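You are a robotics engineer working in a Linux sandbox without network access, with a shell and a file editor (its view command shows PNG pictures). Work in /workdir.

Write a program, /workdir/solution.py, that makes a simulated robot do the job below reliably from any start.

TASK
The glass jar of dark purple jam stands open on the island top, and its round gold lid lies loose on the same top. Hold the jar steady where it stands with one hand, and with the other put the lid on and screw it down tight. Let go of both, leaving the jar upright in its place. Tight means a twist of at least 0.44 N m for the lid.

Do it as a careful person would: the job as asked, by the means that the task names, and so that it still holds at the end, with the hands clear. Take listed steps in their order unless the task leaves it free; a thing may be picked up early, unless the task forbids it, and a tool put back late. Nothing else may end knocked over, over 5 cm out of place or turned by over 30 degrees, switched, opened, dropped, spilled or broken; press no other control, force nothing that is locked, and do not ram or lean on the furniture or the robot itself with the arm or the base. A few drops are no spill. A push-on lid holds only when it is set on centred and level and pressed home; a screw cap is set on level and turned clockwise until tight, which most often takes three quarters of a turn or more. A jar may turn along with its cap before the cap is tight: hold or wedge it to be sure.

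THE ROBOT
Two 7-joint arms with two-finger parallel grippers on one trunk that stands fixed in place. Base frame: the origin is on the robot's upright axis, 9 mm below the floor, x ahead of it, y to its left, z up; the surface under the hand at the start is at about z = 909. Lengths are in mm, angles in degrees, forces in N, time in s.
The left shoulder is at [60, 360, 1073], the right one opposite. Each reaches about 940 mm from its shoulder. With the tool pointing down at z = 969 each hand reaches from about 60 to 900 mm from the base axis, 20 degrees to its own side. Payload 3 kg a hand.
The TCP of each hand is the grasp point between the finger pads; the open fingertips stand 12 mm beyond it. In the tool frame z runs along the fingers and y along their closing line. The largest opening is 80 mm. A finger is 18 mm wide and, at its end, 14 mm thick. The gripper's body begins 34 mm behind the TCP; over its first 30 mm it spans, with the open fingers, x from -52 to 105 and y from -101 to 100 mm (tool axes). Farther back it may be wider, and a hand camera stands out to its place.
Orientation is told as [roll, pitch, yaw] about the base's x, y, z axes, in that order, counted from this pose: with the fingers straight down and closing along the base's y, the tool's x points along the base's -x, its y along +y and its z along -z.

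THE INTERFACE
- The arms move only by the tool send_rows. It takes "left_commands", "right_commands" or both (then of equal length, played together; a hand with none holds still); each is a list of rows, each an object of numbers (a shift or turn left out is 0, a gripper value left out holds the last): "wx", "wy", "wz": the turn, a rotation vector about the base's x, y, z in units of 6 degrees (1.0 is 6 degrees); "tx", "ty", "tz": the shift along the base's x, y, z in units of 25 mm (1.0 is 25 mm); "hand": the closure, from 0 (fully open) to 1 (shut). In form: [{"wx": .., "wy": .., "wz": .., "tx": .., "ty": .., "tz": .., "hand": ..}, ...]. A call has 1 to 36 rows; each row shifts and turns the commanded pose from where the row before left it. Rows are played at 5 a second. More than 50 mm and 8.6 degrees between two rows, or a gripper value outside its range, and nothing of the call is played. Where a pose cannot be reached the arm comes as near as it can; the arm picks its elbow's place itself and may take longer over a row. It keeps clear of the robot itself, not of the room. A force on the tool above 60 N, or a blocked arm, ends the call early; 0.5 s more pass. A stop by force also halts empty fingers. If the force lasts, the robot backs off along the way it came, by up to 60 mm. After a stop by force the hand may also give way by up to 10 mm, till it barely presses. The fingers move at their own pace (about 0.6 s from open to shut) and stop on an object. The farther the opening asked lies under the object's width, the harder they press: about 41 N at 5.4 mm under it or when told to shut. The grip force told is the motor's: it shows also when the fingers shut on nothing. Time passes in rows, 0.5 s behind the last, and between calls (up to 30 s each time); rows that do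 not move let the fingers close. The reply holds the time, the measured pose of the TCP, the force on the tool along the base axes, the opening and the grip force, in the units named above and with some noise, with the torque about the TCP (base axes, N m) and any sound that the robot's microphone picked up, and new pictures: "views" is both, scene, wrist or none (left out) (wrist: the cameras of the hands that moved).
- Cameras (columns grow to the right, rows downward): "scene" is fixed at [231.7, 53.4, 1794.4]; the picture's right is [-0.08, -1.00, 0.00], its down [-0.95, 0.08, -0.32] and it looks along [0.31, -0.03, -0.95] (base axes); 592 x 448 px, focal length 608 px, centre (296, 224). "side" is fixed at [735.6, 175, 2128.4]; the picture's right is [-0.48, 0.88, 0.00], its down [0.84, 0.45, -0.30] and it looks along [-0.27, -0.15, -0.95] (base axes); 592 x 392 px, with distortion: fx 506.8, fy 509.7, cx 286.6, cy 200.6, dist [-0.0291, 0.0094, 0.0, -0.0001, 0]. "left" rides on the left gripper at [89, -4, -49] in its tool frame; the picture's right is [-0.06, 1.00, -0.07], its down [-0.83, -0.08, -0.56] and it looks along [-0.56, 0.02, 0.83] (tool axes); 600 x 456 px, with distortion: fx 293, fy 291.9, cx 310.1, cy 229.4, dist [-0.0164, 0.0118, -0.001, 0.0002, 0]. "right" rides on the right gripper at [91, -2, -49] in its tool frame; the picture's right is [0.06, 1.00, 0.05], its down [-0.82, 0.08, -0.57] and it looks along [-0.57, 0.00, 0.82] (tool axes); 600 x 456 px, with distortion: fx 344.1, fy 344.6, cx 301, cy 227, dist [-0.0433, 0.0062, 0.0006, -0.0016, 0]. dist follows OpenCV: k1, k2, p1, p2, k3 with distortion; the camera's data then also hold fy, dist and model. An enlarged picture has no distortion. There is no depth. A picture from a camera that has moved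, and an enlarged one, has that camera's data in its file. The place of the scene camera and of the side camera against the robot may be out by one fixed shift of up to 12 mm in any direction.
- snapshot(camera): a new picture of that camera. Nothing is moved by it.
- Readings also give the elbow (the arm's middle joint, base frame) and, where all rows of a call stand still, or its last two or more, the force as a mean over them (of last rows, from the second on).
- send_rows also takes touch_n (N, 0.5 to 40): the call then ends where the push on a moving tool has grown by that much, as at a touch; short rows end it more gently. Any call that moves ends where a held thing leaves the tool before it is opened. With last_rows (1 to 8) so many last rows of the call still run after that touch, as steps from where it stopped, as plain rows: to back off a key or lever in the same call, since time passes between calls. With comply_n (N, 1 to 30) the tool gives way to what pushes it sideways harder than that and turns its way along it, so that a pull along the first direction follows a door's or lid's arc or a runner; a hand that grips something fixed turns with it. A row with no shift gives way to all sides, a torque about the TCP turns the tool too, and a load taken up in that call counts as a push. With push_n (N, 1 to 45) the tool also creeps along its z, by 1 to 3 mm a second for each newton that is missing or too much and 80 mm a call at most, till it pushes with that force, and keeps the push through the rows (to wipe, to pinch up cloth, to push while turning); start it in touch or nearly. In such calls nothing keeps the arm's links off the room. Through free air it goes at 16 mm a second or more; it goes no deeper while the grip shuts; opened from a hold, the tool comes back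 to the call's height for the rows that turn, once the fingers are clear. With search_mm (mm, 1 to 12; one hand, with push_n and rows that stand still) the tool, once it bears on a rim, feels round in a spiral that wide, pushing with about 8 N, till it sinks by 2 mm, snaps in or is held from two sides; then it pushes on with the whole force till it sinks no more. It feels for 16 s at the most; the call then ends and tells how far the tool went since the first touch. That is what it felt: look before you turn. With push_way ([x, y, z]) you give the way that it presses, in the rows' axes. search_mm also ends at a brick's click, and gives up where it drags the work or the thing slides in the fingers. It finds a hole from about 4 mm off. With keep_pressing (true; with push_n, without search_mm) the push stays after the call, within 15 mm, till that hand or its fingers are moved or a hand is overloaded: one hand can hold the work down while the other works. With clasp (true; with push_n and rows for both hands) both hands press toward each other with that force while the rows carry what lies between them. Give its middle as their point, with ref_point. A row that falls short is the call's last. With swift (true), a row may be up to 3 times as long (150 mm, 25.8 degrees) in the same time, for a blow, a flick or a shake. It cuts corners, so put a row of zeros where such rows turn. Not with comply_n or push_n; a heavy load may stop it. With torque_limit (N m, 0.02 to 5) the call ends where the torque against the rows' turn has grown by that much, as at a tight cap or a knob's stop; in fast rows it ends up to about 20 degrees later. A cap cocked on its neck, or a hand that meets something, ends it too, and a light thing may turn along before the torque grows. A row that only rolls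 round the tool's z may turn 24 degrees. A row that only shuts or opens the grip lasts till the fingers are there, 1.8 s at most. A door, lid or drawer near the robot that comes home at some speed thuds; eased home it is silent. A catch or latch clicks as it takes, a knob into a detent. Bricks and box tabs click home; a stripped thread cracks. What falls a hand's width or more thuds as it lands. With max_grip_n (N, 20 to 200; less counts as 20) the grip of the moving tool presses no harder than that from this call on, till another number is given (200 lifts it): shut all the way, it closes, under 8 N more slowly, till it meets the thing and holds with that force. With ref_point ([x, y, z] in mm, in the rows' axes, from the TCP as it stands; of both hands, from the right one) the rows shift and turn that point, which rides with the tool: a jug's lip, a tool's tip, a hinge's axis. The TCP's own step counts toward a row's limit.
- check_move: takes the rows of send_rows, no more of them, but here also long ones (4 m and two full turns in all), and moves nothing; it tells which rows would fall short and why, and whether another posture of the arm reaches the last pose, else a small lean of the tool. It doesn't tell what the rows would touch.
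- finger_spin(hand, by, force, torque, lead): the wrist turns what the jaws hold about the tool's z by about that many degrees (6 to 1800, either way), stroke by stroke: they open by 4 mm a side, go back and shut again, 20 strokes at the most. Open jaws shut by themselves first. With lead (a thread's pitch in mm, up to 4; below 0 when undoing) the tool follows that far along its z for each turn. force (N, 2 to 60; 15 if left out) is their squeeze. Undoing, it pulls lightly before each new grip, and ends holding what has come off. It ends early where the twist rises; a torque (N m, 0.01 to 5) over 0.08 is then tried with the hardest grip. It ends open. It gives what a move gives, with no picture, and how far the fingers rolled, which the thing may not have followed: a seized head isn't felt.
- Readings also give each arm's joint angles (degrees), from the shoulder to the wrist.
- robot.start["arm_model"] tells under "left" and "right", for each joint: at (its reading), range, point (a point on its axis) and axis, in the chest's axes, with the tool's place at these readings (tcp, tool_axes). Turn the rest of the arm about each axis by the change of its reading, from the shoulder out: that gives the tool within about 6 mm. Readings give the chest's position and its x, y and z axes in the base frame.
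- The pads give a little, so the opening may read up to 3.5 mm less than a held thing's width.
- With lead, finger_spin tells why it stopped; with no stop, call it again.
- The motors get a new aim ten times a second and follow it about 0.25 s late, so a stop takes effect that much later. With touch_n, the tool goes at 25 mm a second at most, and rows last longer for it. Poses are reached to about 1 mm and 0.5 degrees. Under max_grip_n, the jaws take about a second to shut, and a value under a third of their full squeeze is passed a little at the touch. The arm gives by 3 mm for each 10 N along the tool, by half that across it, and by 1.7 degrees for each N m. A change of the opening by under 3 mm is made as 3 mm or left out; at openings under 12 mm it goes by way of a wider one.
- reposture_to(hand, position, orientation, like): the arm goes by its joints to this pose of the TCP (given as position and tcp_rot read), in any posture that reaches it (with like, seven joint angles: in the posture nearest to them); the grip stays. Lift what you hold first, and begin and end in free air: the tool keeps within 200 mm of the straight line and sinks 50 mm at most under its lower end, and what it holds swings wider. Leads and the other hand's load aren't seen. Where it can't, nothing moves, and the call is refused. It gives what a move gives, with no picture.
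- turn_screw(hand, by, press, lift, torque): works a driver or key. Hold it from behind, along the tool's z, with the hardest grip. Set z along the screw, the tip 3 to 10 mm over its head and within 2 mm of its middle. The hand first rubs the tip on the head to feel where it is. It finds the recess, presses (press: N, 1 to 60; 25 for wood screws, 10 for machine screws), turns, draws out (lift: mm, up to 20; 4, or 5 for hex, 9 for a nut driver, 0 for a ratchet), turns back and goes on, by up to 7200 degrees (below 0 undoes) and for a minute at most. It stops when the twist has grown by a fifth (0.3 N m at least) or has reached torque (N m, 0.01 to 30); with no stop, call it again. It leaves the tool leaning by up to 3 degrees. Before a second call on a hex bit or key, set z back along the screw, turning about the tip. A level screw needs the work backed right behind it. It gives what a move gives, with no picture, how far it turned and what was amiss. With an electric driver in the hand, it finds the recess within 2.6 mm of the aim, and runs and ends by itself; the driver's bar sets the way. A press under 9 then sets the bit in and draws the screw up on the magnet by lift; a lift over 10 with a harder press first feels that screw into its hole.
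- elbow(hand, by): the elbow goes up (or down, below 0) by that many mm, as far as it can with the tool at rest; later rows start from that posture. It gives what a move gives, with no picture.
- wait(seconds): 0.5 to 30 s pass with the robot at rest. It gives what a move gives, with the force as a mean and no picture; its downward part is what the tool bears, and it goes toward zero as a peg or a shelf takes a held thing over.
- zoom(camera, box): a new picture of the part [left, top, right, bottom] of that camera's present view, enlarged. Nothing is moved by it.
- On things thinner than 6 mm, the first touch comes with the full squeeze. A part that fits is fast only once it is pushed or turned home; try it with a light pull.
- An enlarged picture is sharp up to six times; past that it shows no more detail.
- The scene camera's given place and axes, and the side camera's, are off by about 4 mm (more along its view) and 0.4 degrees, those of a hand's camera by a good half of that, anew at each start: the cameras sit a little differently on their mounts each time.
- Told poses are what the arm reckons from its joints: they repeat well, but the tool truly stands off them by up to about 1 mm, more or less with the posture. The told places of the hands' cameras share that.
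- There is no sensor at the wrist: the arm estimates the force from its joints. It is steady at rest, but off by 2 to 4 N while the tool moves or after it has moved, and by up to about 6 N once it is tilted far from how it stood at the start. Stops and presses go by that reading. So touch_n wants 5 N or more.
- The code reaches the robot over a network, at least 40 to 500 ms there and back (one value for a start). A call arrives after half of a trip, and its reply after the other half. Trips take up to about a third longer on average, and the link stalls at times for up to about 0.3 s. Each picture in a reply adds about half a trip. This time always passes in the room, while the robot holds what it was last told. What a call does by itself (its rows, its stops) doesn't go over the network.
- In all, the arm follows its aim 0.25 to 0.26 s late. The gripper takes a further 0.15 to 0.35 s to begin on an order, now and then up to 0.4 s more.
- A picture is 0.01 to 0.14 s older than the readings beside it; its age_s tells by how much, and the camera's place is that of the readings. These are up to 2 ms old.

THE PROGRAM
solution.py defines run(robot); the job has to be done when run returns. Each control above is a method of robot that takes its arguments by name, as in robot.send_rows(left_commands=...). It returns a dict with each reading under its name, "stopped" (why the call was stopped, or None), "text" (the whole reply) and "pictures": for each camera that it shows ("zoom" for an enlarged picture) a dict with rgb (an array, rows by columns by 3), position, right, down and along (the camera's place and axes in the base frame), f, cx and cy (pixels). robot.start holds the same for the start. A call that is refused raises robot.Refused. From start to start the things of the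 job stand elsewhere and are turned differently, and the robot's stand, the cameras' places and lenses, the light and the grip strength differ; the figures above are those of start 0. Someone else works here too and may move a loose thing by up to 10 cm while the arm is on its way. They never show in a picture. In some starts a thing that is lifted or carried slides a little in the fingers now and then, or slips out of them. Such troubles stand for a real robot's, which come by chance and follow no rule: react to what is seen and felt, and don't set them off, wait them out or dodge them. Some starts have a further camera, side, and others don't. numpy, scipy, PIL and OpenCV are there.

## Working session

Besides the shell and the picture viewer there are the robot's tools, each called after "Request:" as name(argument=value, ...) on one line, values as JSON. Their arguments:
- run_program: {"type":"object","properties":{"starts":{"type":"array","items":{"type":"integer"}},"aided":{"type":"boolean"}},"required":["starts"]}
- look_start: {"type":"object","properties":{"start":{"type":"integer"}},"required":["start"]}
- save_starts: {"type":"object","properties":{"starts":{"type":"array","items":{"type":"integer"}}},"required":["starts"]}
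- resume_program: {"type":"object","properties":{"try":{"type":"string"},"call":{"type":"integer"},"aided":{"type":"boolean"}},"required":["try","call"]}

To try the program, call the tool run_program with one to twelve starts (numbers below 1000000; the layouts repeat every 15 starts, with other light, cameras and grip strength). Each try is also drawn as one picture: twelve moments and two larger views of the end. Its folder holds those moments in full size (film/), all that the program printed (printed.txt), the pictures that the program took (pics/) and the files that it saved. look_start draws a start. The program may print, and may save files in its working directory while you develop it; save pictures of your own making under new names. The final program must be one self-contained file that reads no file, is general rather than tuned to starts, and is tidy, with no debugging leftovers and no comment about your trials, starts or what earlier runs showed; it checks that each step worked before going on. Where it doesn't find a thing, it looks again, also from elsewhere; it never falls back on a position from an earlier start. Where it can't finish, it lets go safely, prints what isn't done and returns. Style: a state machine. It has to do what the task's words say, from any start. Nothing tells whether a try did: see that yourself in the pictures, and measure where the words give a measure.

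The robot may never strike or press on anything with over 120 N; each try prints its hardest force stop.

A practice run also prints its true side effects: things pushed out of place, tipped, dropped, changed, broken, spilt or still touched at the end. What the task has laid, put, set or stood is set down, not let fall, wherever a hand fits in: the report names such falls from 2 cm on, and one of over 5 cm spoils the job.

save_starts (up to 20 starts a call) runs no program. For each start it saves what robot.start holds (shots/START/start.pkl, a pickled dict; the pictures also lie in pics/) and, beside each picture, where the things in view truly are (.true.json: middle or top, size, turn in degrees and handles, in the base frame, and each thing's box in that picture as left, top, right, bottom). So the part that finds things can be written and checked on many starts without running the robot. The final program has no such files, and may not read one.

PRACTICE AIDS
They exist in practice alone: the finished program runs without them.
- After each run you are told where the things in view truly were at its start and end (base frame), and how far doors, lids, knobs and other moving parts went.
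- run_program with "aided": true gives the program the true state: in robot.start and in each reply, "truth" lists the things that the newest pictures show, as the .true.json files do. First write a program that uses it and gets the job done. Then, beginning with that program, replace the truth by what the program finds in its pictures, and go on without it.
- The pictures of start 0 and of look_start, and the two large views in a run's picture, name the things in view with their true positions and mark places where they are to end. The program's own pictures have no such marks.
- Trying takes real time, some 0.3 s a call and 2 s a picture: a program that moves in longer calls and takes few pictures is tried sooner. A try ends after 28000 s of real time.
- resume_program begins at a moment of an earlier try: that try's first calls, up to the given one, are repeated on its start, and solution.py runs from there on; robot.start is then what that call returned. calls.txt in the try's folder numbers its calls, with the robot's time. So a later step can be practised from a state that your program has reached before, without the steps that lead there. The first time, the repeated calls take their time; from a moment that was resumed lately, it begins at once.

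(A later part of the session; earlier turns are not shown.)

```bash
cd /workdir; wc dev/sol.py dev/log.py; cat dev/sol.py | sed -n 1,420p
```

```text
  830  4642 38614 dev/sol.py
   44   189  2545 dev/log.py
  874  4831 41159 total
"""Screw the gold lid onto the jam jar: one hand holds the jar, the other puts the lid on.

The job is a state machine (class Job). Both things are found in the pictures of the hands'
cameras by their round edges. Lengths are in mm, angles in degrees and twists in N m, in the
base frame unless said otherwise.
"""
from collections import Counter, namedtuple
from enum import Enum, auto

import cv2
import numpy as np
from scipy.spatial.transform import Rotation

UP = np.array([0.0, 0.0, 1.0])

# ---------------------------------------------------------------- the robot

SHOULDER = np.array([60.0, 360.0, 1073.0])      # the left one
PARK = np.array([350.0, 500.0, 1300.0])         # where the left hand is out of the way
ARM_LENGTH, WRIST_OFFSET, TOOL_LENGTH = 719.0, 88.0, 207.0
FULL_OPENING = 80.0
FINGERTIP = 12.3                                # beyond the TCP
FINGERS_DOWN = np.diag([-1.0, 1.0, -1.0])

# Opposite corners of boxes round the open fingers, palm, cable box, camera and wrist (tool frame).
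HAND_BOXES = [((-10, 40, -34), (10, 56, 12)), ((-10, -56, -34), (10, -40, 12)),
              ((-31, -101, -100), (31, 101, -34)), ((-52, -18, -80), (-31, 18, -44)),
              ((31, -20, -85), (109, 20, -47)), ((-50, -50, -140), (50, 50, -100))]

# Sharp edges of one fully open finger as its own camera sees them (tool frame).
FINGER_EDGES = np.array([
    [[9.9, 48.0, 8.3], [9.9, 48.0, -6.7]], [[10.9, 46.0, -7.6], [-8.1, 47.3, -6.5]],
    [[-8.1, 47.0, -6.15], [-8.1, 38.9, -5.95]], [[9.9, 37.0, 7.95], [9.9, 47.5, 8.15]],
    [[9.9, 52.9, 8.0], [9.9, 52.9, -6.7]], [[10.9, 53.4, -7.2], [10.9, 58.7, -15.2]]])

# ---------------------------------------------------------------- the things

# Proportions, in units of the thing's own radius, which lies within radii. A ring is (radius,
# height, half of the arc that shows), a wall is (radius, lower end, upper end).
Shape = namedtuple("Shape", "radii height rings walls")
JAR = Shape((28, 45), 2.87,
            [(0.738, 2.845, 180), (0.77, 2.70, 90), (0.786, 2.40, 90), (0.96, 2.04, 90),
             (0.99, 1.72, 90), (0.92, 1.655, 180), (1.01, 0.31, 90), (1.0, 0.18, 90)],
            [(1.0, 0.3, 1.9)])
LID = Shape((24, 39), 0.46,
            [(0.945, 0.452, 180), (0.752, 0.453, 180), (0.454, 0.437, 180), (0.975, 0.05, 90)], [])

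# An upright round thing: the middle of its underside, its radius and how much of its outline shows.
Thing = namedtuple("Thing", "foot radius score")

# ---------------------------------------------------------------- the job

TIGHT = 0.44            # the twist that the task asks for
TWIST_AIM = 0.9         # leaves room for the error of the arms' estimate
LEAST_TURN = 200        # a lid that binds sooner sits cocked
MOST_TURN = 800         # a lid that has not bound by then has missed the thread
PITCH = 4.0             # of the thread
HALF_STROKE = 45        # the lid hand clears the holding hand within this turn either way
MOST_SETBACKS = 7
SURVEY_SHIFTS = [(0, 0), (70, -130), (70, 130), (-70, -260), (-70, 260)]


class Trouble(Exception):
    """A step did not work; the message says what was seen or felt."""


# ---------------------------------------------------------------- geometry

def heading(angle):
    a = np.radians(angle)
    return np.stack([np.cos(a), np.sin(a), 0 * a], -1)


def azimuth(vector):
    return np.degrees(np.arctan2(vector[1], vector[0]))


def unit(vectors):
    return vectors / (np.linalg.norm(vectors, axis=-1, keepdims=True) + 1e-9)


def level_distance(a, b):
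    return np.linalg.norm((a - b)[..., :2], axis=-1)


def at_height(point, z):
    return np.array([point[0], point[1], z])


def turn_between(axes, to_axes):
    return Rotation.from_matrix(to_axes @ axes.T).as_rotvec(degrees=True)


def downward(yaw, lean=0.0):
    """Tool axes with the fingers down, leaning so that they point along the yaw a little."""
    return Rotation.from_euler("yz", [-lean, yaw], degrees=True).as_matrix() @ FINGERS_DOWN


def sideways(angle, dip=0.0):
    """Tool axes with the fingers pointing along that heading and the camera on top."""
    z = heading(angle) * np.cos(np.radians(dip)) - UP * np.sin(np.radians(dip))
    y = heading(angle - 90)
    return np.column_stack([np.cross(y, z), y, z])


def plane(middle, half_size, step):
    """Points of a level grid; rows run along x and columns along y."""
    x, y = [np.arange(-half, half + step / 2, step) for half in half_size]
    return np.stack(np.meshgrid(x, y, [0.0], indexing="ij"), -1)[:, :, 0] + middle


def hand_clearance(position, axes, jar):
    """The gap between the jar and an open hand that comes straight down to this pose."""
    cube = np.mgrid[0:1:9j, 0:1:9j, 0:1:9j].reshape(3, -1).T
    points = np.vstack([low + cube * np.subtract(high, low) for low, high in HAND_BOXES])
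    points = points @ axes.T + position
    above = points[:, 2] - jar.foot[2] - JAR.height * jar.radius
    return np.maximum(level_distance(points, jar.foot) - jar.radius, above).min()


def maximise(score, start, span, counts, rounds=6):
    """Grid search within span of start, ever finer; score takes many parameter rows at once."""
    best, span = np.array(start, float), np.array(span, float)
    counts, low, high = np.where(span > 0, counts, 1), best - span, best + span
    for _ in range(rounds):
        grid = np.meshgrid(*[np.linspace(-1, 1, n) for n in counts], indexing="ij")
        grid = np.clip(best + span * np.stack(grid, -1).reshape(-1, len(best)), low, high)
        values = score(grid)
        best = grid[np.argmax(values)]
        span, counts = span * 2.4 / np.maximum(counts - 1, 4), np.minimum(counts, 5)
    return best, float(values.max())


# ---------------------------------------------------------------- seeing

def blur(image, sigma):
    return cv2.GaussianBlur(image.astype(np.float32), (0, 0), sigma)


def sample(image, pixels):
    """The image at these pixels, NaN outside it."""
    flat = pixels.reshape(-1, 2).astype(np.float32)
    rows = np.pad(flat, ((0, -len(flat) % 1024), (0, 0))).reshape(-1, 1024, 2)
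    values = cv2.remap(image, rows, None, cv2.INTER_LINEAR, borderValue=(np.nan,) * 4)
    return values.reshape(-1, image.shape[2])[:len(flat)].reshape(*pixels.shape[:-1], -1)


class View:
    """A picture with its camera."""

    def __init__(self, picture, shift=0.0):
        self.place = np.array(picture["position"], float) + shift
        self.axes = np.array([picture[name] for name in ("right", "down", "along")], float)
        self.focal = np.array([picture["f"], picture.get("fy", picture["f"])])
        self.centre = np.array([picture["cx"], picture["cy"]]) - 0.5
        self.dist = picture.get("dist", np.zeros(5))
        self.rgb = blur(picture["rgb"], 0.7) + 4
        dx, dy = [cv2.Sobel(np.sqrt(self.rgb), -1, *order) / 8 for order in ((1, 0), (0, 1))]
        xx, yy, xy = (dx * dx).sum(2), (dy * dy).sum(2), (dx * dy).sum(2)
        # The direction of the edge at each pixel as a doubled angle, with its strength evened out.
        self.edges = blur(np.dstack([yy - xx, -2 * xy]) / (xx + yy + 0.05)[..., None] ** 0.75, 0.8)

    def project(self, points):
        local = (points - self.place) @ self.axes.T
        x, y = [np.clip(local[..., i] / np.maximum(local[..., 2], 1e-3), -2, 2) for i in (0, 1)]
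        r2 = np.minimum(x * x + y * y, 3)
        k1, k2, p1, p2, k3 = self.dist
        gain = 1 + r2 * (k1 + r2 * (k2 + r2 * k3)) + 2 * p1 * y + 2 * p2 * x
        return np.stack([x * gain + p2 * r2, y * gain + p1 * r2], -1) * self.focal + self.centre

    def colour(self, points):
        return sample(self.rgb, self.project(points))

    def edge_along(self, points, tangents):
        """How strongly the picture's edges follow the tangents; about zero on mere texture."""
        pixels = self.project(points)
        u, v = np.moveaxis(unit(self.project(points + 0.1 * tangents) - pixels), -1, 0)
        edge = np.nan_to_num(sample(self.edges, pixels))
        return edge[..., 0] * (u * u - v * v) + edge[..., 1] * 2 * u * v

    def ignore(self, points):
        """Blank the edges within the hull of these points."""
        mask = np.zeros(self.rgb.shape[:2], np.uint8)
        cv2.fillConvexPoly(mask, cv2.convexHull(self.project(points).astype(np.int32)), 1)
        self.edges[mask > 0] = 0


def camera_shift(shots):
    """How far a hand's camera sits off its told place (tool frame), by its own open fingers."""
    edges = np.concatenate([FINGER_EDGES, FINGER_EDGES * [1, -1, 1]])
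    points = edges[:, :1] + (edges[:, 1:] - edges[:, :1]) * np.linspace(0.15, 0.85, 8)[:, None]

    def contrast(shifts):
        total = 0
        for view, position, axes in shots:
            tone = np.sqrt(blur(view.rgb, 0.7))
            pixels = view.project((points - shifts[:, None, None]) @ axes.T + position)
            across = unit(pixels[..., -1:, ::-1] - pixels[..., :1, ::-1]) * [1, -1]
            step = np.nan_to_num(sample(tone, pixels + across) - sample(tone, pixels - across))
            total = total + np.sqrt(np.linalg.norm(step.mean(-2), axis=-1) + 0.1).mean(-1)
        return total

    return maximise(contrast, [0, 0, 0], [9, 9, 9], 19)[0]


def grain(view, grid):
    """The fine grain of the picture on a grid, at even contrast; zero where it is out of view."""
    grey = np.log(view.colour(grid).sum(-1))
    seen = np.isfinite(grey)
    grey = np.nan_to_num(grey)
    fine = (grey - blur(grey, 3) / (blur(seen, 3) + 1e-6)) * seen
    return fine / np.sqrt(blur(fine * fine, 4) + 1e-5)


def agreement(pair, grid):
    """Where two cameras side by side see the same grain, allowing for a small error in their aim."""
    first, second = [grain(view, grid) for view in pair]
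    return max((first * np.roll(second, rows, 0) for rows in range(-2, 3)), key=np.mean)


def top_height(pair, middle):
    """The height at which the island top's grain agrees in both views, or None."""
    grid = plane(at_height(middle, 0), (240, 330), 3)
    best, value = maximise(lambda rows: np.array([agreement(pair, grid + z * UP).mean() for z in rows]),
                           [920], [180], 95, rounds=4)
    return best[0] if value > 0.15 else None


class Ground:
    """A map of the island top: the room on its bare parts, and where something may stand on it."""

    def __init__(self, pair, middle):
        step = 3
        self.grid = plane(middle, (330, 700), step)
        agree = agreement(pair, self.grid)
        _, labels, stats, _ = cv2.connectedComponentsWithStats(np.uint8(blur(agree, 3) > 0.3))
        bare = np.uint8(labels == 1 + np.argmax(stats[1:, cv2.CC_STAT_AREA]))
        top = cv2.fillConvexPoly(np.zeros_like(bare), cv2.convexHull(cv2.findNonZero(bare)), 1)
        self.room = cv2.distanceTransform(bare, cv2.DIST_L2, 5) * step
        self.clutter = np.where(agree == 0, 0.2, top > bare)


def outline(shape, to_camera, radius):
    """Points (for a radius of 1) and tangents of the shape's edges that show from that side."""
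    side = azimuth(to_camera)
    points, tangents = [], []
    for r, z, arc in shape.rings:
        angles = side + np.arange(5 - arc, arc, 10.0)
        points.append(r * heading(angles) + z * UP)
        tangents.append(heading(angles + 90))
    for r, low, high in shape.walls:
        graze = np.degrees(np.arccos(r * radius / max(np.hypot(*to_camera[:2]), r * radius)))
        for angle in (side - graze, side + graze):
            points.append(r * heading(angle) + np.linspace(low, high, 16)[:, None] * UP)
            tangents.append(np.tile(UP, (16, 1)))
    return np.vstack(points), np.vstack(tangents)


def fit(shape, views, guess, aside, height=0.0, size=0.0):
    """Lay the shape on the edges in the views, within these distances of the guess."""
    outlines = [outline(shape, view.place - guess.foot, guess.radius) for view in views]

    def strengths(rows):
        return np.hstack([view.edge_along(rows[:, None, :3] + rows[:, None, 3:] * points, tangents)
                          for view, (points, tangents) in zip(views, outlines)])

    def score(rows):
        parts = np.array_split(rows, 1 + len(rows) // 1000)
        return np.concatenate([strengths(part).mean(1) for part in parts])

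    span = np.array([aside, aside, height, size])
    step = np.mean([np.linalg.norm(view.place - guess.foot) for view in views]) / 150
    counts = np.maximum(2 * np.ceil(span / step).astype(int) + 1, 5)
    best, _ = maximise(score, [*guess.foot, guess.radius], span, counts)
    return Thing(best[:3], best[3], float(np.clip(strengths(best[None]) / 0.3, -1, 1).mean()))


def fit_any_size(shape, view, foot, aside):
    low, high = shape.radii
    return fit(shape, [view], Thing(foot, (low + high) / 2, 0), aside, size=(high - low) / 2)


def peaks(values, grid, count):
    """The grid points of the highest local maxima."""
    tops = np.argwhere((values >= cv2.dilate(values, np.ones((21, 21)))) & (values > 0.02))
    order = np.argsort(-values[tuple(tops.T)])[:count]
    return grid[tuple(tops[order].T)]


def likely_jars(view, grid):
    """Jars laid on the dark purple patches of one view, as the jam's surface or as its side."""
    red, green, blue = np.moveaxis(np.log(view.colour(grid + 60 * UP)), -1, 0)
    purple = red + blue - 2 * green
    jam = np.minimum(purple - np.nanmedian(purple), blue - green + 0.1)
    jam = np.clip(jam / 0.3, 0, 1) * (green < np.nanmedian(green))
    return [fit_any_size(JAR, view, foot + beyond * heading(azimuth(foot - view.place)), 18)
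            for foot in peaks(blur(np.nan_to_num(jam), 8), grid, 4) for beyond in (0, 32)]


def likely_lids(view, grid):
    """Lids laid on the round golden patches of one view."""
    top = grid + 14 * UP
    x, y = np.mgrid[-20:21, -20:21] * (grid[1, 0, 0] - grid[0, 0, 0])
    r2 = x * x + y * y + 1e-9
    ring = (r2 > 18 ** 2) & (r2 < 36 ** 2)
    rounds = sum(cv2.filter2D(view.edge_along(top, heading(angle)), -1, wave * ring / r2 / ring.sum())
                 for angle, wave in ((0, y * y - x * x), (45, -2 * x * y)))
    red, green, blue = np.moveaxis(np.nan_to_num(view.colour(top)), -1, 0)
    golden = blur((green > 1.2 * blue) & (red > 0.9 * green), 7) > 0.6
    return [fit_any_size(LID, view, foot, 9) for foot in peaks(rounds * golden, grid, 5)]


def confirmed(shape, guesses, views, least_score):
    """The guess on which two of the views agree best, or None."""
    found = []
    for guess in [guess for guess in guesses if guess.score > 0.4]:
        ranked = sorted(views, key=lambda view: -fit(shape, [view], guess, 8).score)
        thing = fit(shape, ranked[:2], guess, 8, height=8, size=3)
        if shape.radii[0] < thing.radius < shape.radii[1] and thing.score > least_score:
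            found.append(thing)
    return max(found, key=lambda thing: thing.score, default=None)


# ---------------------------------------------------------------- moving

def rows_for(shift, turn, count):
    """Equal rows that add up to this shift and this turn (a rotation vector)."""
    values = np.concatenate([np.divide(shift, 25), np.divide(turn, 6)]) / count
    return [dict(zip(("tx", "ty", "tz", "wx", "wy", "wz"), values.tolist()))] * count


class Arms:
    """The robot with its two hands and its newest readings."""

    def __init__(self, robot):
        self.robot, self.readings = robot, robot.start
        self.hands = Hand(self, "left", 1), Hand(self, "right", -1)

    def send(self, rows, **options):
        """Play each hand's rows and tell why the call stopped early, if it did."""
        commands = {hand.name + "_commands": own for hand, own in rows.items()}
        try:
            self.readings = self.robot.send_rows(**commands, **options)
        except self.robot.Refused as refusal:
            raise Trouble(f"a move was refused ({refusal})") from refusal
        for hand in self.hands:
            if hand.holds and not hand.pinches():
                thing, hand.holds = hand.holds, None
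                raise Trouble(f"the {thing} left the {hand.name} hand")
        return self.readings["stopped"]

    def go(self, poses, step=35.0, within=3.0):
        """Take hands straight to their poses, by step a row, and correct what is left over."""
        for attempt in range(4):
            ways = {hand: (position - hand.position, turn_between(hand.axes, axes))
                    for hand, (position, axes) in poses.items()}
            far, turned = np.linalg.norm(list(ways.values()), axis=-1).max(0)
            if attempt == 3 or (far < within and turned < max(within, 0.5)):
                break
            count = min(int(max(far / step, turned / 8)) + 1, 35)
            stopped = self.send({hand: rows_for(*way, count) + [{}] for hand, way in ways.items()})
            if stopped:
                raise Trouble(f"a move was {stopped}")
        if far > 6 or turned > 4:
            raise Trouble(f"a hand stays {far:.0f} mm and {turned:.0f} degrees short of its pose")


class Hand:
    def __init__(self, arms, name, side):
        self.arms, self.name, self.side = arms, name, side
        self.shoulder, self.park = SHOULDER * [1, side, 1], PARK * [1, side, 1]
        self.holds = None
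        self.shots = [(View(arms.readings["pictures"][name]), self.position, self.axes)]
        self.camera_shift = None

    def reading(self, what):
        return np.array(self.arms.readings[f"{self.name}_{what}"], float)

    @property
    def position(self):
        return self.reading("position")

    @property
    def axes(self):
        return Rotation.from_euler("xyz", self.reading("tcp_rot"), degrees=True).as_matrix() @ FINGERS_DOWN

    @property
    def width(self):
        return float(self.reading("width"))

    def pinches(self):
        return self.width > 40 and self.reading("finger_force") > 8

    def bearing(self, point):
        return azimuth(point - self.shoulder)

    def spare_reach(self, positions, axes=FINGERS_DOWN):
        """How much the arm could still stretch with the tool at these positions."""
        wrist = positions - TOOL_LENGTH * axes[:, 2] - self.shoulder
        across = np.linalg.norm(np.cross(wrist, axes[:, 2]), axis=-1)
        return ARM_LENGTH - np.hypot(across - WRIST_OFFSET, wrist @ axes[:, 2])

    def within_reach(self, position, axes=FINGERS_DOWN):
        """The position, drawn in toward the shoulder as far as the arm needs."""
        inward = position - np.arange(0, 400, 5.0)[:, None] * heading(self.bearing(position))
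        return inward[np.argmax(self.spare_reach(inward, axes) > 10)]

    def look(self):
        picture = self.arms.robot.snapshot(camera=self.name)["pictures"][self.name]
        if self.camera_shift is None:
            self.camera_shift = camera_shift(self.shots + [(View(picture), self.position, self.axes)])
        return View(picture, self.axes @ self.camera_shift)

    def send(self, rows, **options):
        return self.arms.send({self: rows}, **options)

    def go(self, position, axes=None, **options):
        self.arms.go({self: (position, self.axes if axes is None else axes)}, **options)

    def rise_to(self, z):
```

```bash
cd /workdir; cat dev/sol.py | sed -n 420,830p; cat dev/log.py
```

```text
    def rise_to(self, z):
        """Go up, leaving the work straight up and slowly."""
        if self.position[2] < z - 3:
            self.go(self.position + UP * min(20, z - self.position[2]), step=8)
            self.go(self.within_reach(at_height(self.position, z), self.axes), step=25)

    def feel(self, position, step=1.5, force=6.0):
        """Go slowly toward the position and tell whether the hand touched something on the way."""
        shift = position - self.position
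        count = min(int(np.linalg.norm(shift) / step) + 1, 36)
        return bool(self.send(rows_for(shift, [0, 0, 0], count), touch_n=force))

    def go_guarded(self, position):
        """Go where nothing should be in the way; one touch may be noise, a third is not."""
        if all(self.feel(position, step=4.0, force=7.0) for _ in range(3)):
            raise Trouble(f"something is in the way of the {self.name} hand")

    def open(self, width=FULL_OPENING):
        self.holds = None
        self.send([{"hand": max(0.0, 1 - width / FULL_OPENING)}])

    def grasp(self, thing, radius):
        """Shut on the thing and check that the fingers stand as far apart as it is wide."""
        self.send([{"hand": 1.0}])
        if not self.pinches():
            self.send([{}] * 3)
        if not self.pinches() or abs(self.width + 1.5 - 2 * radius) > 5:
            raise Trouble(f"the {self.name} hand shut to {self.width:.0f} mm where the {thing} should be")
        self.holds = thing


# ---------------------------------------------------------------- the state machine

class State(Enum):
    SURVEY = auto()
    PLAN = auto()
    SHIFT_LID = auto()
    TAKE_LID = auto()
    HOLD_JAR = auto()
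    SEAT_LID = auto()
    SCREW = auto()
    TIGHTEN = auto()
    UNSCREW = auto()
    RELEASE = auto()
    RECOVER = auto()
    GIVE_UP = auto()
    END = auto()


class Job:
    """Each state is the method of its name: it does its step, checks it and returns the next state."""

    def __init__(self, robot):
        self.arms = Arms(robot)
        self.capper, self.holder = self.arms.hands
        self.middle = np.mean([hand.position[1] for hand in self.arms.hands])
        self.jar = self.lid = self.ground = None
        self.approach = 0.0         # the heading along which the holder comes to the jar
        self.choice = None          # the plan in force
        self.failed = Counter()     # setbacks under each plan
        self.setbacks = []
        self.lid_in_hand = None     # from the TCP to the middle of the lid's underside (tool frame)
        self.seat = None            # where the TCP grips the lid while it lies loose on the neck
        self.turned = 0.0           # clockwise since then
        self.twist = 0.0

    def run(self):
        state = State.SURVEY
        while state is not State.END:
            try:
                state = getattr(self, state.name.lower())()
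            except Trouble as trouble:
                print(f"{state.name}: {trouble}")
                self.setbacks.append(str(trouble))
                self.failed[self.choice] += 1
                state = State.RECOVER if len(self.setbacks) <= MOST_SETBACKS else State.GIVE_UP

    @property
    def rim(self):
        return self.jar.foot + JAR.height * self.jar.radius * UP

    @property
    def clear_height(self):
        """A TCP at this height passes over the jar, with the lid too."""
        return self.rim[2] + 42

    def capper_axes(self, turn):
        """The lid hand's axes, that far anticlockwise from the middle of its stroke."""
        return downward(self.approach + 180 + turn)

    # ------------------------------------------------------------ states

    def survey(self):
        """Look down with both hands side by side, from one place after another, till both are found."""
        views, jar, lid, ground = [], None, None, None
        for ahead, aside in np.roll(SURVEY_SHIFTS, -(len(self.setbacks) // 2), 0):
            post = np.array([400.0 + ahead, np.clip(self.middle + aside, -250, 250), 1330.0])
            self.arms.go({hand: (post + [0, 150 * hand.side, 0], FINGERS_DOWN) for hand in self.arms.hands})
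            pair = [hand.look() for hand in self.arms.hands]
            height = top_height(pair, post + [280, 0, 0])
            if height is None:
                continue
            views += pair
            middle = np.array([640.0, post[1], height])
            grid = plane(middle, (310, 700), 2)
            if jar is None:
                jar = confirmed(JAR, [jar for view in pair for jar in likely_jars(view, grid)], views, 0.45)
                ground = Ground(pair, middle)
            if lid is None:
                lid = confirmed(LID, [lid for view in pair for lid in likely_lids(view, grid)], views, 0.68)
            if jar and lid:
                self.jar, self.lid, self.ground = jar, lid, ground
                self.middle = (jar.foot[1] + lid.foot[1]) / 2
                return State.PLAN
        raise Trouble(f"the {'lid' if jar else 'jar'} shows in none of the pictures")

    def plan(self):
        """Choose which hand does what, and the side from which the jar is held."""
        plans = []
        for capper, holder in (self.arms.hands, self.arms.hands[::-1]):
            spare = capper.spare_reach(self.rim + 35 * UP)
            if spare < 5:
                continue
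            direct = self.grips([capper], leans=[0])
            for swing in (45, 30, 60):
                approach = holder.bearing(self.jar.foot) - holder.side * swing
                cost = (max(0, 60 - spare) / 5 + 30 * (spare < 15) + 20 * (not direct) + abs(swing - 45) / 3
                        + 200 * self.clutter_toward(approach) + 30 * (self.failed[capper, swing] // 2))
                plans.append((cost, capper, holder, swing, approach, direct))
        if not plans:
            raise Trouble("neither hand reaches over the jar")
        _, self.capper, self.holder, swing, self.approach, direct = min(plans, key=lambda plan: plan[0])
        self.choice = self.capper, swing
        return State.TAKE_LID if direct else State.SHIFT_LID

    def shift_lid(self):
        """Lay the lid where the lid hand can take it from straight above."""
        grips = self.grips(self.arms.hands, leans=[0, 18, -45])
        if not grips:
            raise Trouble("neither hand can get at the lid")
        hand, axes = grips[0]
        grid = at_level(self.ground.grid, self.lid.foot[2])
        free = ((self.ground.room > 45) & (level_distance(grid, self.jar.foot) > 140)
                & (self.capper.spare_reach(grid + 50 * UP) > 30) & (hand.spare_reach(grid + 50 * UP, axes) > 20))
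        if not free.any():
            raise Trouble("no free place for the lid is in view")
        spot = grid[free][np.argmin(level_distance(grid[free], self.lid.foot))]
        self.pick_up(hand, axes)
        self.lay_down(hand, at_height(spot, self.lid.foot[2]), axes)
        hand.go(hand.park, FINGERS_DOWN)
        return State.SURVEY

    def take_lid(self):
        self.pick_up(*self.grips([self.capper], leans=[0])[0])
        self.stand_by()
        return State.HOLD_JAR

    def hold_jar(self):
        """Come in from the side, looking at the jar at each halt, and shut on its body."""
        holder, along, views = self.holder, heading(self.approach), []
        for back, above, dip in ((130, 130, 20), (80, 40, 0), (45, 0, 0)):
            position = self.hold_point() - back * along + above * UP
            if above:
                holder.go(position, sideways(self.approach, dip))
            else:
                holder.go_guarded(position)
            views.append(holder.look())
            seen = fit(JAR, views[-1:], self.jar, 18 if dip else 7, size=2)
            if seen.score < 0.5:
                raise Trouble("the jar is no longer where it was seen")
            self.jar = seen if dip else fit(JAR, views, seen, 4, height=2, size=1)
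        holder.go(self.hold_point() - 30 * along, sideways(self.approach), step=10, within=0.5)
        holder.go_guarded(self.hold_point())
        holder.grasp("jar", self.jar.radius)
        seen = fit(JAR, [holder.look()], self.jar, 8)
        if seen.score < 0.3 or (seen.foot - holder.position) @ along > 20:
            raise Trouble("the jar does not sit deep enough between the fingers")
        self.jar = seen
        return State.SEAT_LID

    def seat_lid(self):
        """Find the neck from two sides, feel the height of its rim and let the lid sink over it."""
        capper, views = self.capper, []
        for turn in (-HALF_STROKE, HALF_STROKE):
            capper.go(self.rim + 35 * UP, self.capper_axes(turn), step=20)
            views.append(capper.look())
            edge = capper.position + (self.lid.radius + 3) * heading(np.arange(0, 360, 10))
            views[-1].ignore(np.vstack([edge + 2 * UP, edge - 18 * UP]))
        seen = fit(JAR, views, self.jar, 5, height=2)
        if seen.score < 0.3:
            raise Trouble("the jar's neck does not show under the lid")
        self.jar, axes = seen, self.capper_axes(HALF_STROKE)
        on_rim = self.rim - axes @ self.lid_in_hand
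        off_centre = on_rim + 7 * heading(self.approach - HALF_STROKE)
        capper.go(off_centre + 12 * UP, axes, step=6)
        if not capper.feel(off_centre - 5 * UP, step=1.2):
            raise Trouble("the lid did not meet the jar's rim")
        rim_height = capper.position[2]
        capper.go(capper.position + 4 * UP, axes, within=2)
        capper.go(at_height(on_rim, rim_height + 3), axes, within=0.4)

        def sunk():
            return capper.position[2] < rim_height - 0.15 * self.jar.radius

        capper.feel(at_height(on_rim, rim_height - 14), step=1.2)
        if not sunk():
            capper.send([{}] * 6, push_n=8)
        if not sunk():
            capper.send([{}] * 3, push_n=8, search_mm=6)
        if not sunk():
            raise Trouble("the lid does not sink over the neck")
        seat = capper.position + capper.axes @ self.lid_in_hand
        self.seat, self.turned = at_height(seat, min(capper.position[2], self.rim[2] + 7)), 0.0
        return State.SCREW

    def screw(self):
        """One clockwise stroke; slower once the lid may come tight."""
        if self.turned > MOST_TURN:
            raise Trouble("the lid turns without getting tight")
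        self.regrip(HALF_STROKE)
        if not self.turn(84 if self.turned < LEAST_TURN else 60):
            return State.SCREW
        if self.turned >= LEAST_TURN:
            return State.TIGHTEN
        if self.turn(10):
            raise Trouble(f"the lid binds after only {self.turned:.0f} degrees")
        return State.SCREW

    def tighten(self):
        """Turn on in small steps, reading the twist at both hands, till it is well past tight."""
        start = self.turned
        for turn in (HALF_STROKE - 10, 20, 5):
            self.regrip(turn)
            slack = self.felt_twist()
            for _ in range(12):
                before = self.capper.axes
                self.capper.send(rows_for([0, 0, 0], -1.5 * UP, 2) + [{}] * 3)
                self.turned -= turn_between(before, self.capper.axes)[2]
                self.twist = max(self.twist, self.felt_twist() - slack)
                if self.twist >= TWIST_AIM:
                    return State.RELEASE
            if self.twist < TIGHT:
                return State.SCREW
        return State.RELEASE

    def unscrew(self):
        """Take a lid that did not go on well off the neck again."""
        while self.turned > -20:
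            self.regrip(-HALF_STROKE)
            self.capper.send(rows_for(UP * PITCH / 4, 90 * UP, 15))
            self.turned -= 90
        self.regrip(0)
        if self.capper.feel(self.seat + 15 * UP, force=12):
            self.turned = 45
            raise Trouble("the lid does not come off the neck")
        self.seat, self.lid_in_hand = None, self.lid_in_hand * UP
        self.capper.rise_to(self.clear_height)
        return State.SEAT_LID

    def release(self):
        """Let go of both and look at the result."""
        self.capper.open()
        self.capper.rise_to(self.clear_height)
        lid = fit(LID, [self.capper.look()], self.lid._replace(foot=self.rim - 0.3 * self.jar.radius * UP), 5, height=3)
        self.leave_jar()
        jar = fit(JAR, [self.holder.look()], self.jar, 10)
        self.withdraw()
        print(f"The lid went on by {self.turned:.0f} degrees, to a twist of about {self.twist:.2f} N m.")
        if lid.score < 0.4 or jar.score < 0.35:
            print("Not confirmed: the last pictures do not show the jar upright with its lid level.")
        return State.END

    def recover(self):
        """Get back to where the job can begin again."""
        if self.seat is not None and self.holder.holds:
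            return State.UNSCREW
        self.withdraw()
        return State.SURVEY

    def give_up(self):
        for _ in range(3):
            try:
                self.withdraw()
                break
            except Trouble as trouble:
                print(f"GIVE_UP: {trouble}")
        print(f"Not done: the lid is not screwed down tight, because {self.setbacks[-1]}.")
        return State.END

    # ------------------------------------------------------------ choices

    def grips(self, hands, leans):
        """The ways (hand, axes) to take the lid where it lies, best first."""
        ways = []
        for hand in hands:
            for lean in leans:
                for swing in range(-150, 101, 10):
                    axes = downward(hand.bearing(self.lid.foot) + hand.side * swing, lean)
                    spare = hand.spare_reach(self.lid.foot + 50 * UP, axes)
                    gap = hand_clearance(self.lid.foot + FINGERTIP * UP, axes, self.jar)
                    if spare > 10 and gap > 8:
                        cost = abs(swing + 20) + 10 * max(0, 30 - gap) + 10 * abs(lean) + max(0, 60 - spare)
                        ways.append((cost, hand, axes))
        return [way[1:] for way in sorted(ways, key=lambda way: way[0])]

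    def clutter_toward(self, approach):
        """The share of the top under the holder's way in that is not known to be bare."""
        offsets = self.ground.grid - self.jar.foot
        back, aside = -offsets @ heading(approach), offsets @ heading(approach + 90)
        under = (back > 45) & (back < 320) & (np.abs(aside) < 115)
        others = (np.hypot(back, aside) > 110) & (level_distance(self.ground.grid, self.lid.foot) > 65)
        return (self.ground.clutter * others)[under].mean()

    def hold_point(self):
        """The holder's TCP at the jar: a wide jar is taken nearer to the fingertips."""
        short = np.interp(2 * self.jar.radius, [77, 80, 82], [10.5, 14, 18])
        return self.jar.foot + max(58, 1.72 * self.jar.radius) * UP - short * heading(self.approach)

    # ------------------------------------------------------------ moves

    def pick_up(self, hand, axes):
        """Come down over the lid, looking twice, feel for the top, shut and lift."""
        other = next(other for other in self.arms.hands if other is not hand)
        other.go(other.park, FINGERS_DOWN)
        hand.go(hand.within_reach(at_height(self.lid.foot, self.clear_height), axes), axes)
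        views = [hand.look()]
        lid = fit(LID, views, self.lid, 16, size=3)
        if lid.score > 0.5:
            hand.go_guarded(lid.foot + 55 * UP)
            views.append(hand.look())
            lid = fit(LID, views, lid, 8, height=14, size=2)
        if min(fit(LID, [view], lid, 1).score for view in views) < 0.5:
            raise Trouble("the lid is no longer where it was seen")
        lowest = FINGERTIP * abs(axes[2, 2]) + 9 * abs(axes[2, 0])
        grip = at_height(lid.foot - 6 * axes[:, 2], lid.foot[2] + lowest)
        hand.go(grip + 24 * UP, axes, step=10, within=1)
        if not hand.feel(grip - 8 * UP) or hand.position[2] > grip[2] + 6:
            raise Trouble("the fingertips did not come down on the top beside the lid")
        top = hand.position[2] - lowest
        self.lid = fit(LID, views, lid._replace(foot=at_height(lid.foot, top)), 4, height=1, size=1.5)
        self.jar = self.jar._replace(foot=at_height(self.jar.foot, top))
        hand.go(at_height(self.lid.foot - 6 * axes[:, 2], top + lowest + 1.5), axes, within=0.5)
        self.grip_axes, self.lid_in_hand = axes, (self.lid.foot - hand.position) @ axes * [1, 0, 1]
        hand.grasp("lid", self.lid.radius)
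        hand.rise_to(self.clear_height)

    def lay_down(self, hand, spot, axes):
        """Set the held lid down at the spot and leave it once the top bears it."""
        resting = spot - axes @ self.lid_in_hand
        hand.go(hand.within_reach(at_height(resting, self.clear_height), axes), axes, step=25)
        hand.go_guarded(resting + 15 * UP)
        if not hand.feel(resting - 8 * UP):
            raise Trouble("the lid did not meet the top")
        hand.open()
        hand.rise_to(self.clear_height)

    def stand_by(self):
        """Take the lid hand to the side of the jar away from the holder."""
        beside = at_height(self.jar.foot, self.clear_height) + 130 * heading(self.approach)
        self.capper.go(self.capper.within_reach(beside), self.capper_axes(-HALF_STROKE), step=25)

    def regrip(self, turn):
        """Let the lid lie free on the neck and take it again, level and centred."""
        self.capper.open(2 * self.lid.radius + 12)
        position = self.seat - UP * PITCH * np.clip(self.turned, 0, 300) / 360
        self.capper.go(position, self.capper_axes(turn), within=0.5)
        self.capper.grasp("lid", self.lid.radius)

    def turn(self, angle):
        """Turn the lid clockwise under a light push and tell whether it bound."""
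        before = self.capper.axes
        pace = 6 if self.turned < LEAST_TURN and angle > 20 else 2.5
        stopped = self.capper.send(rows_for([0, 0, 0], -angle * UP, round(angle / pace)), push_n=6, torque_limit=0.6)
        self.turned -= turn_between(before, self.capper.axes)[2]
        return bool(stopped)

    def felt_twist(self):
        """The lid hand and the holder feel the same twist, opposite ways round."""
        return float(self.capper.reading("moment")[2] - self.holder.reading("moment")[2]) / 2

    def leave_jar(self):
        """Open the holder and draw it back along its fingers."""
        along = heading(self.approach)
        self.holder.open()
        self.holder.go(self.holder.position - along * max(0, 90 - (self.jar.foot - self.holder.position) @ along), step=10)

    def withdraw(self):
        """From wherever they are, empty both hands without dropping anything and park them."""
        if self.jar is not None:
            for hand in self.arms.hands:
                if hand.holds is None or (hand is self.capper and self.seat is not None):
                    hand.open()
                if hand.axes[2, 2] < -0.6:
                    hand.rise_to(self.clear_height)
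            if self.holder.axes[2, 2] >= -0.6:
                self.leave_jar()
                self.stand_by()
                self.holder.go(self.hold_point() - 130 * heading(self.approach) + 130 * UP)
                self.holder.go(self.holder.park, FINGERS_DOWN)
        for hand in sorted(self.arms.hands, key=lambda hand: hand.holds is not None):
            if hand.holds:
                self.lay_down(hand, self.lid.foot, self.grip_axes)
            hand.go(hand.park, FINGERS_DOWN)


def at_level(points, z):
    return points * [1, 1, 0] + z * UP


def run(robot):
    Job(robot).run()


# ---- development logging (not part of the final program)
import pickle as _pk, sys as _sys, traceback as _tb
def run(robot):
    L=open('log.txt','w'); PICS=[]; S={}
    def who():
        f=_sys._getframe(2); n=[]
        while f and f.f_code.co_name!='run':
            if f.f_code.co_name not in('send','<genexpr>','<listcomp>') and f.f_code.co_name not in n: n.append(f.f_code.co_name)
            f=f.f_back
        return '.'.join(n[::-1])
    def V(a,p=1): return '['+' '.join(f'{x:.{p}f}' for x in a)+']'
    class W:
        start=robot.start; Refused=robot.Refused
        def send_rows(s,**k):
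            if 'HOOK' in globals(): HOOK(robot,S['job'],who(),k)
            o=robot.send_rows(**k)
            ex=[l[:70] for l in o['text'].split('\n') if not l.startswith(('left','right','time','chest','head'))]
            for h,g in(('left','right'),('right','left')):
                if h+'_commands' in k: print(f"{o['time']:6.1f} {who()} {h[0].upper()} {V(o[h+'_position'])} {V(o[h+'_tcp_rot'])} F{V(o[h+'_force'],0)} Mz {o[h+'_moment'][2]} {o[g+'_moment'][2]} w{o[h+'_width']} {o[h+'_finger_force']:.0f}",*ex,file=L,flush=True)
            return o
        def snapshot(s,camera):
            o=robot.snapshot(camera=camera); T=o.get('truth') or []; T=T['things'] if isinstance(T,dict) else T
            T={t['name'][-3:]:t for t in T if t['name'] in('lid','blueberry jam jar')}
            h=[h for h in S['job'].arms.hands if h.name==camera][0]
            PICS.append(dict(o['pictures'][camera],cam=camera,tag=who(),pose=(h.position,h.axes),truth=T,shift=h.camera_shift))
            print('       pic',len(PICS)-1,camera,*[f"{k}{V(t['centre'],0)} tilt{t['tilt']} yaw{t['yaw']:.0f}" for k,t in T.items()],file=L,flush=True)
            return o
    f0=globals()['fit']
    def f1(shape,views,guess,aside,**k):
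        t=f0(shape,views,guess,aside,**k); w=who()
        if not w.startswith('survey'): print(f"       fit {w} {'JAR' if shape is JAR else 'LID'} n{len(views)} {V(t.foot)} r{t.radius:.1f} s{t.score:.2f}",file=L,flush=True)
        return t
    c0=globals()['confirmed']
    def c1(shape,*a):
        t=c0(shape,*a); print('       found','JAR' if shape is JAR else 'LID',t and f"{V(t.foot)} r{t.radius:.1f} s{t.score:.2f}",file=L,flush=True); return t
    globals().update(fit=f1,confirmed=c1)
    try:
        S['job']=Job(W())
        if 'SETUP' in globals(): SETUP(robot,S['job'])
        S['job'].run()
    finally:
        globals().update(fit=f0,confirmed=c0); _pk.dump(PICS,open('Q.pkl','wb')); L.close()
```

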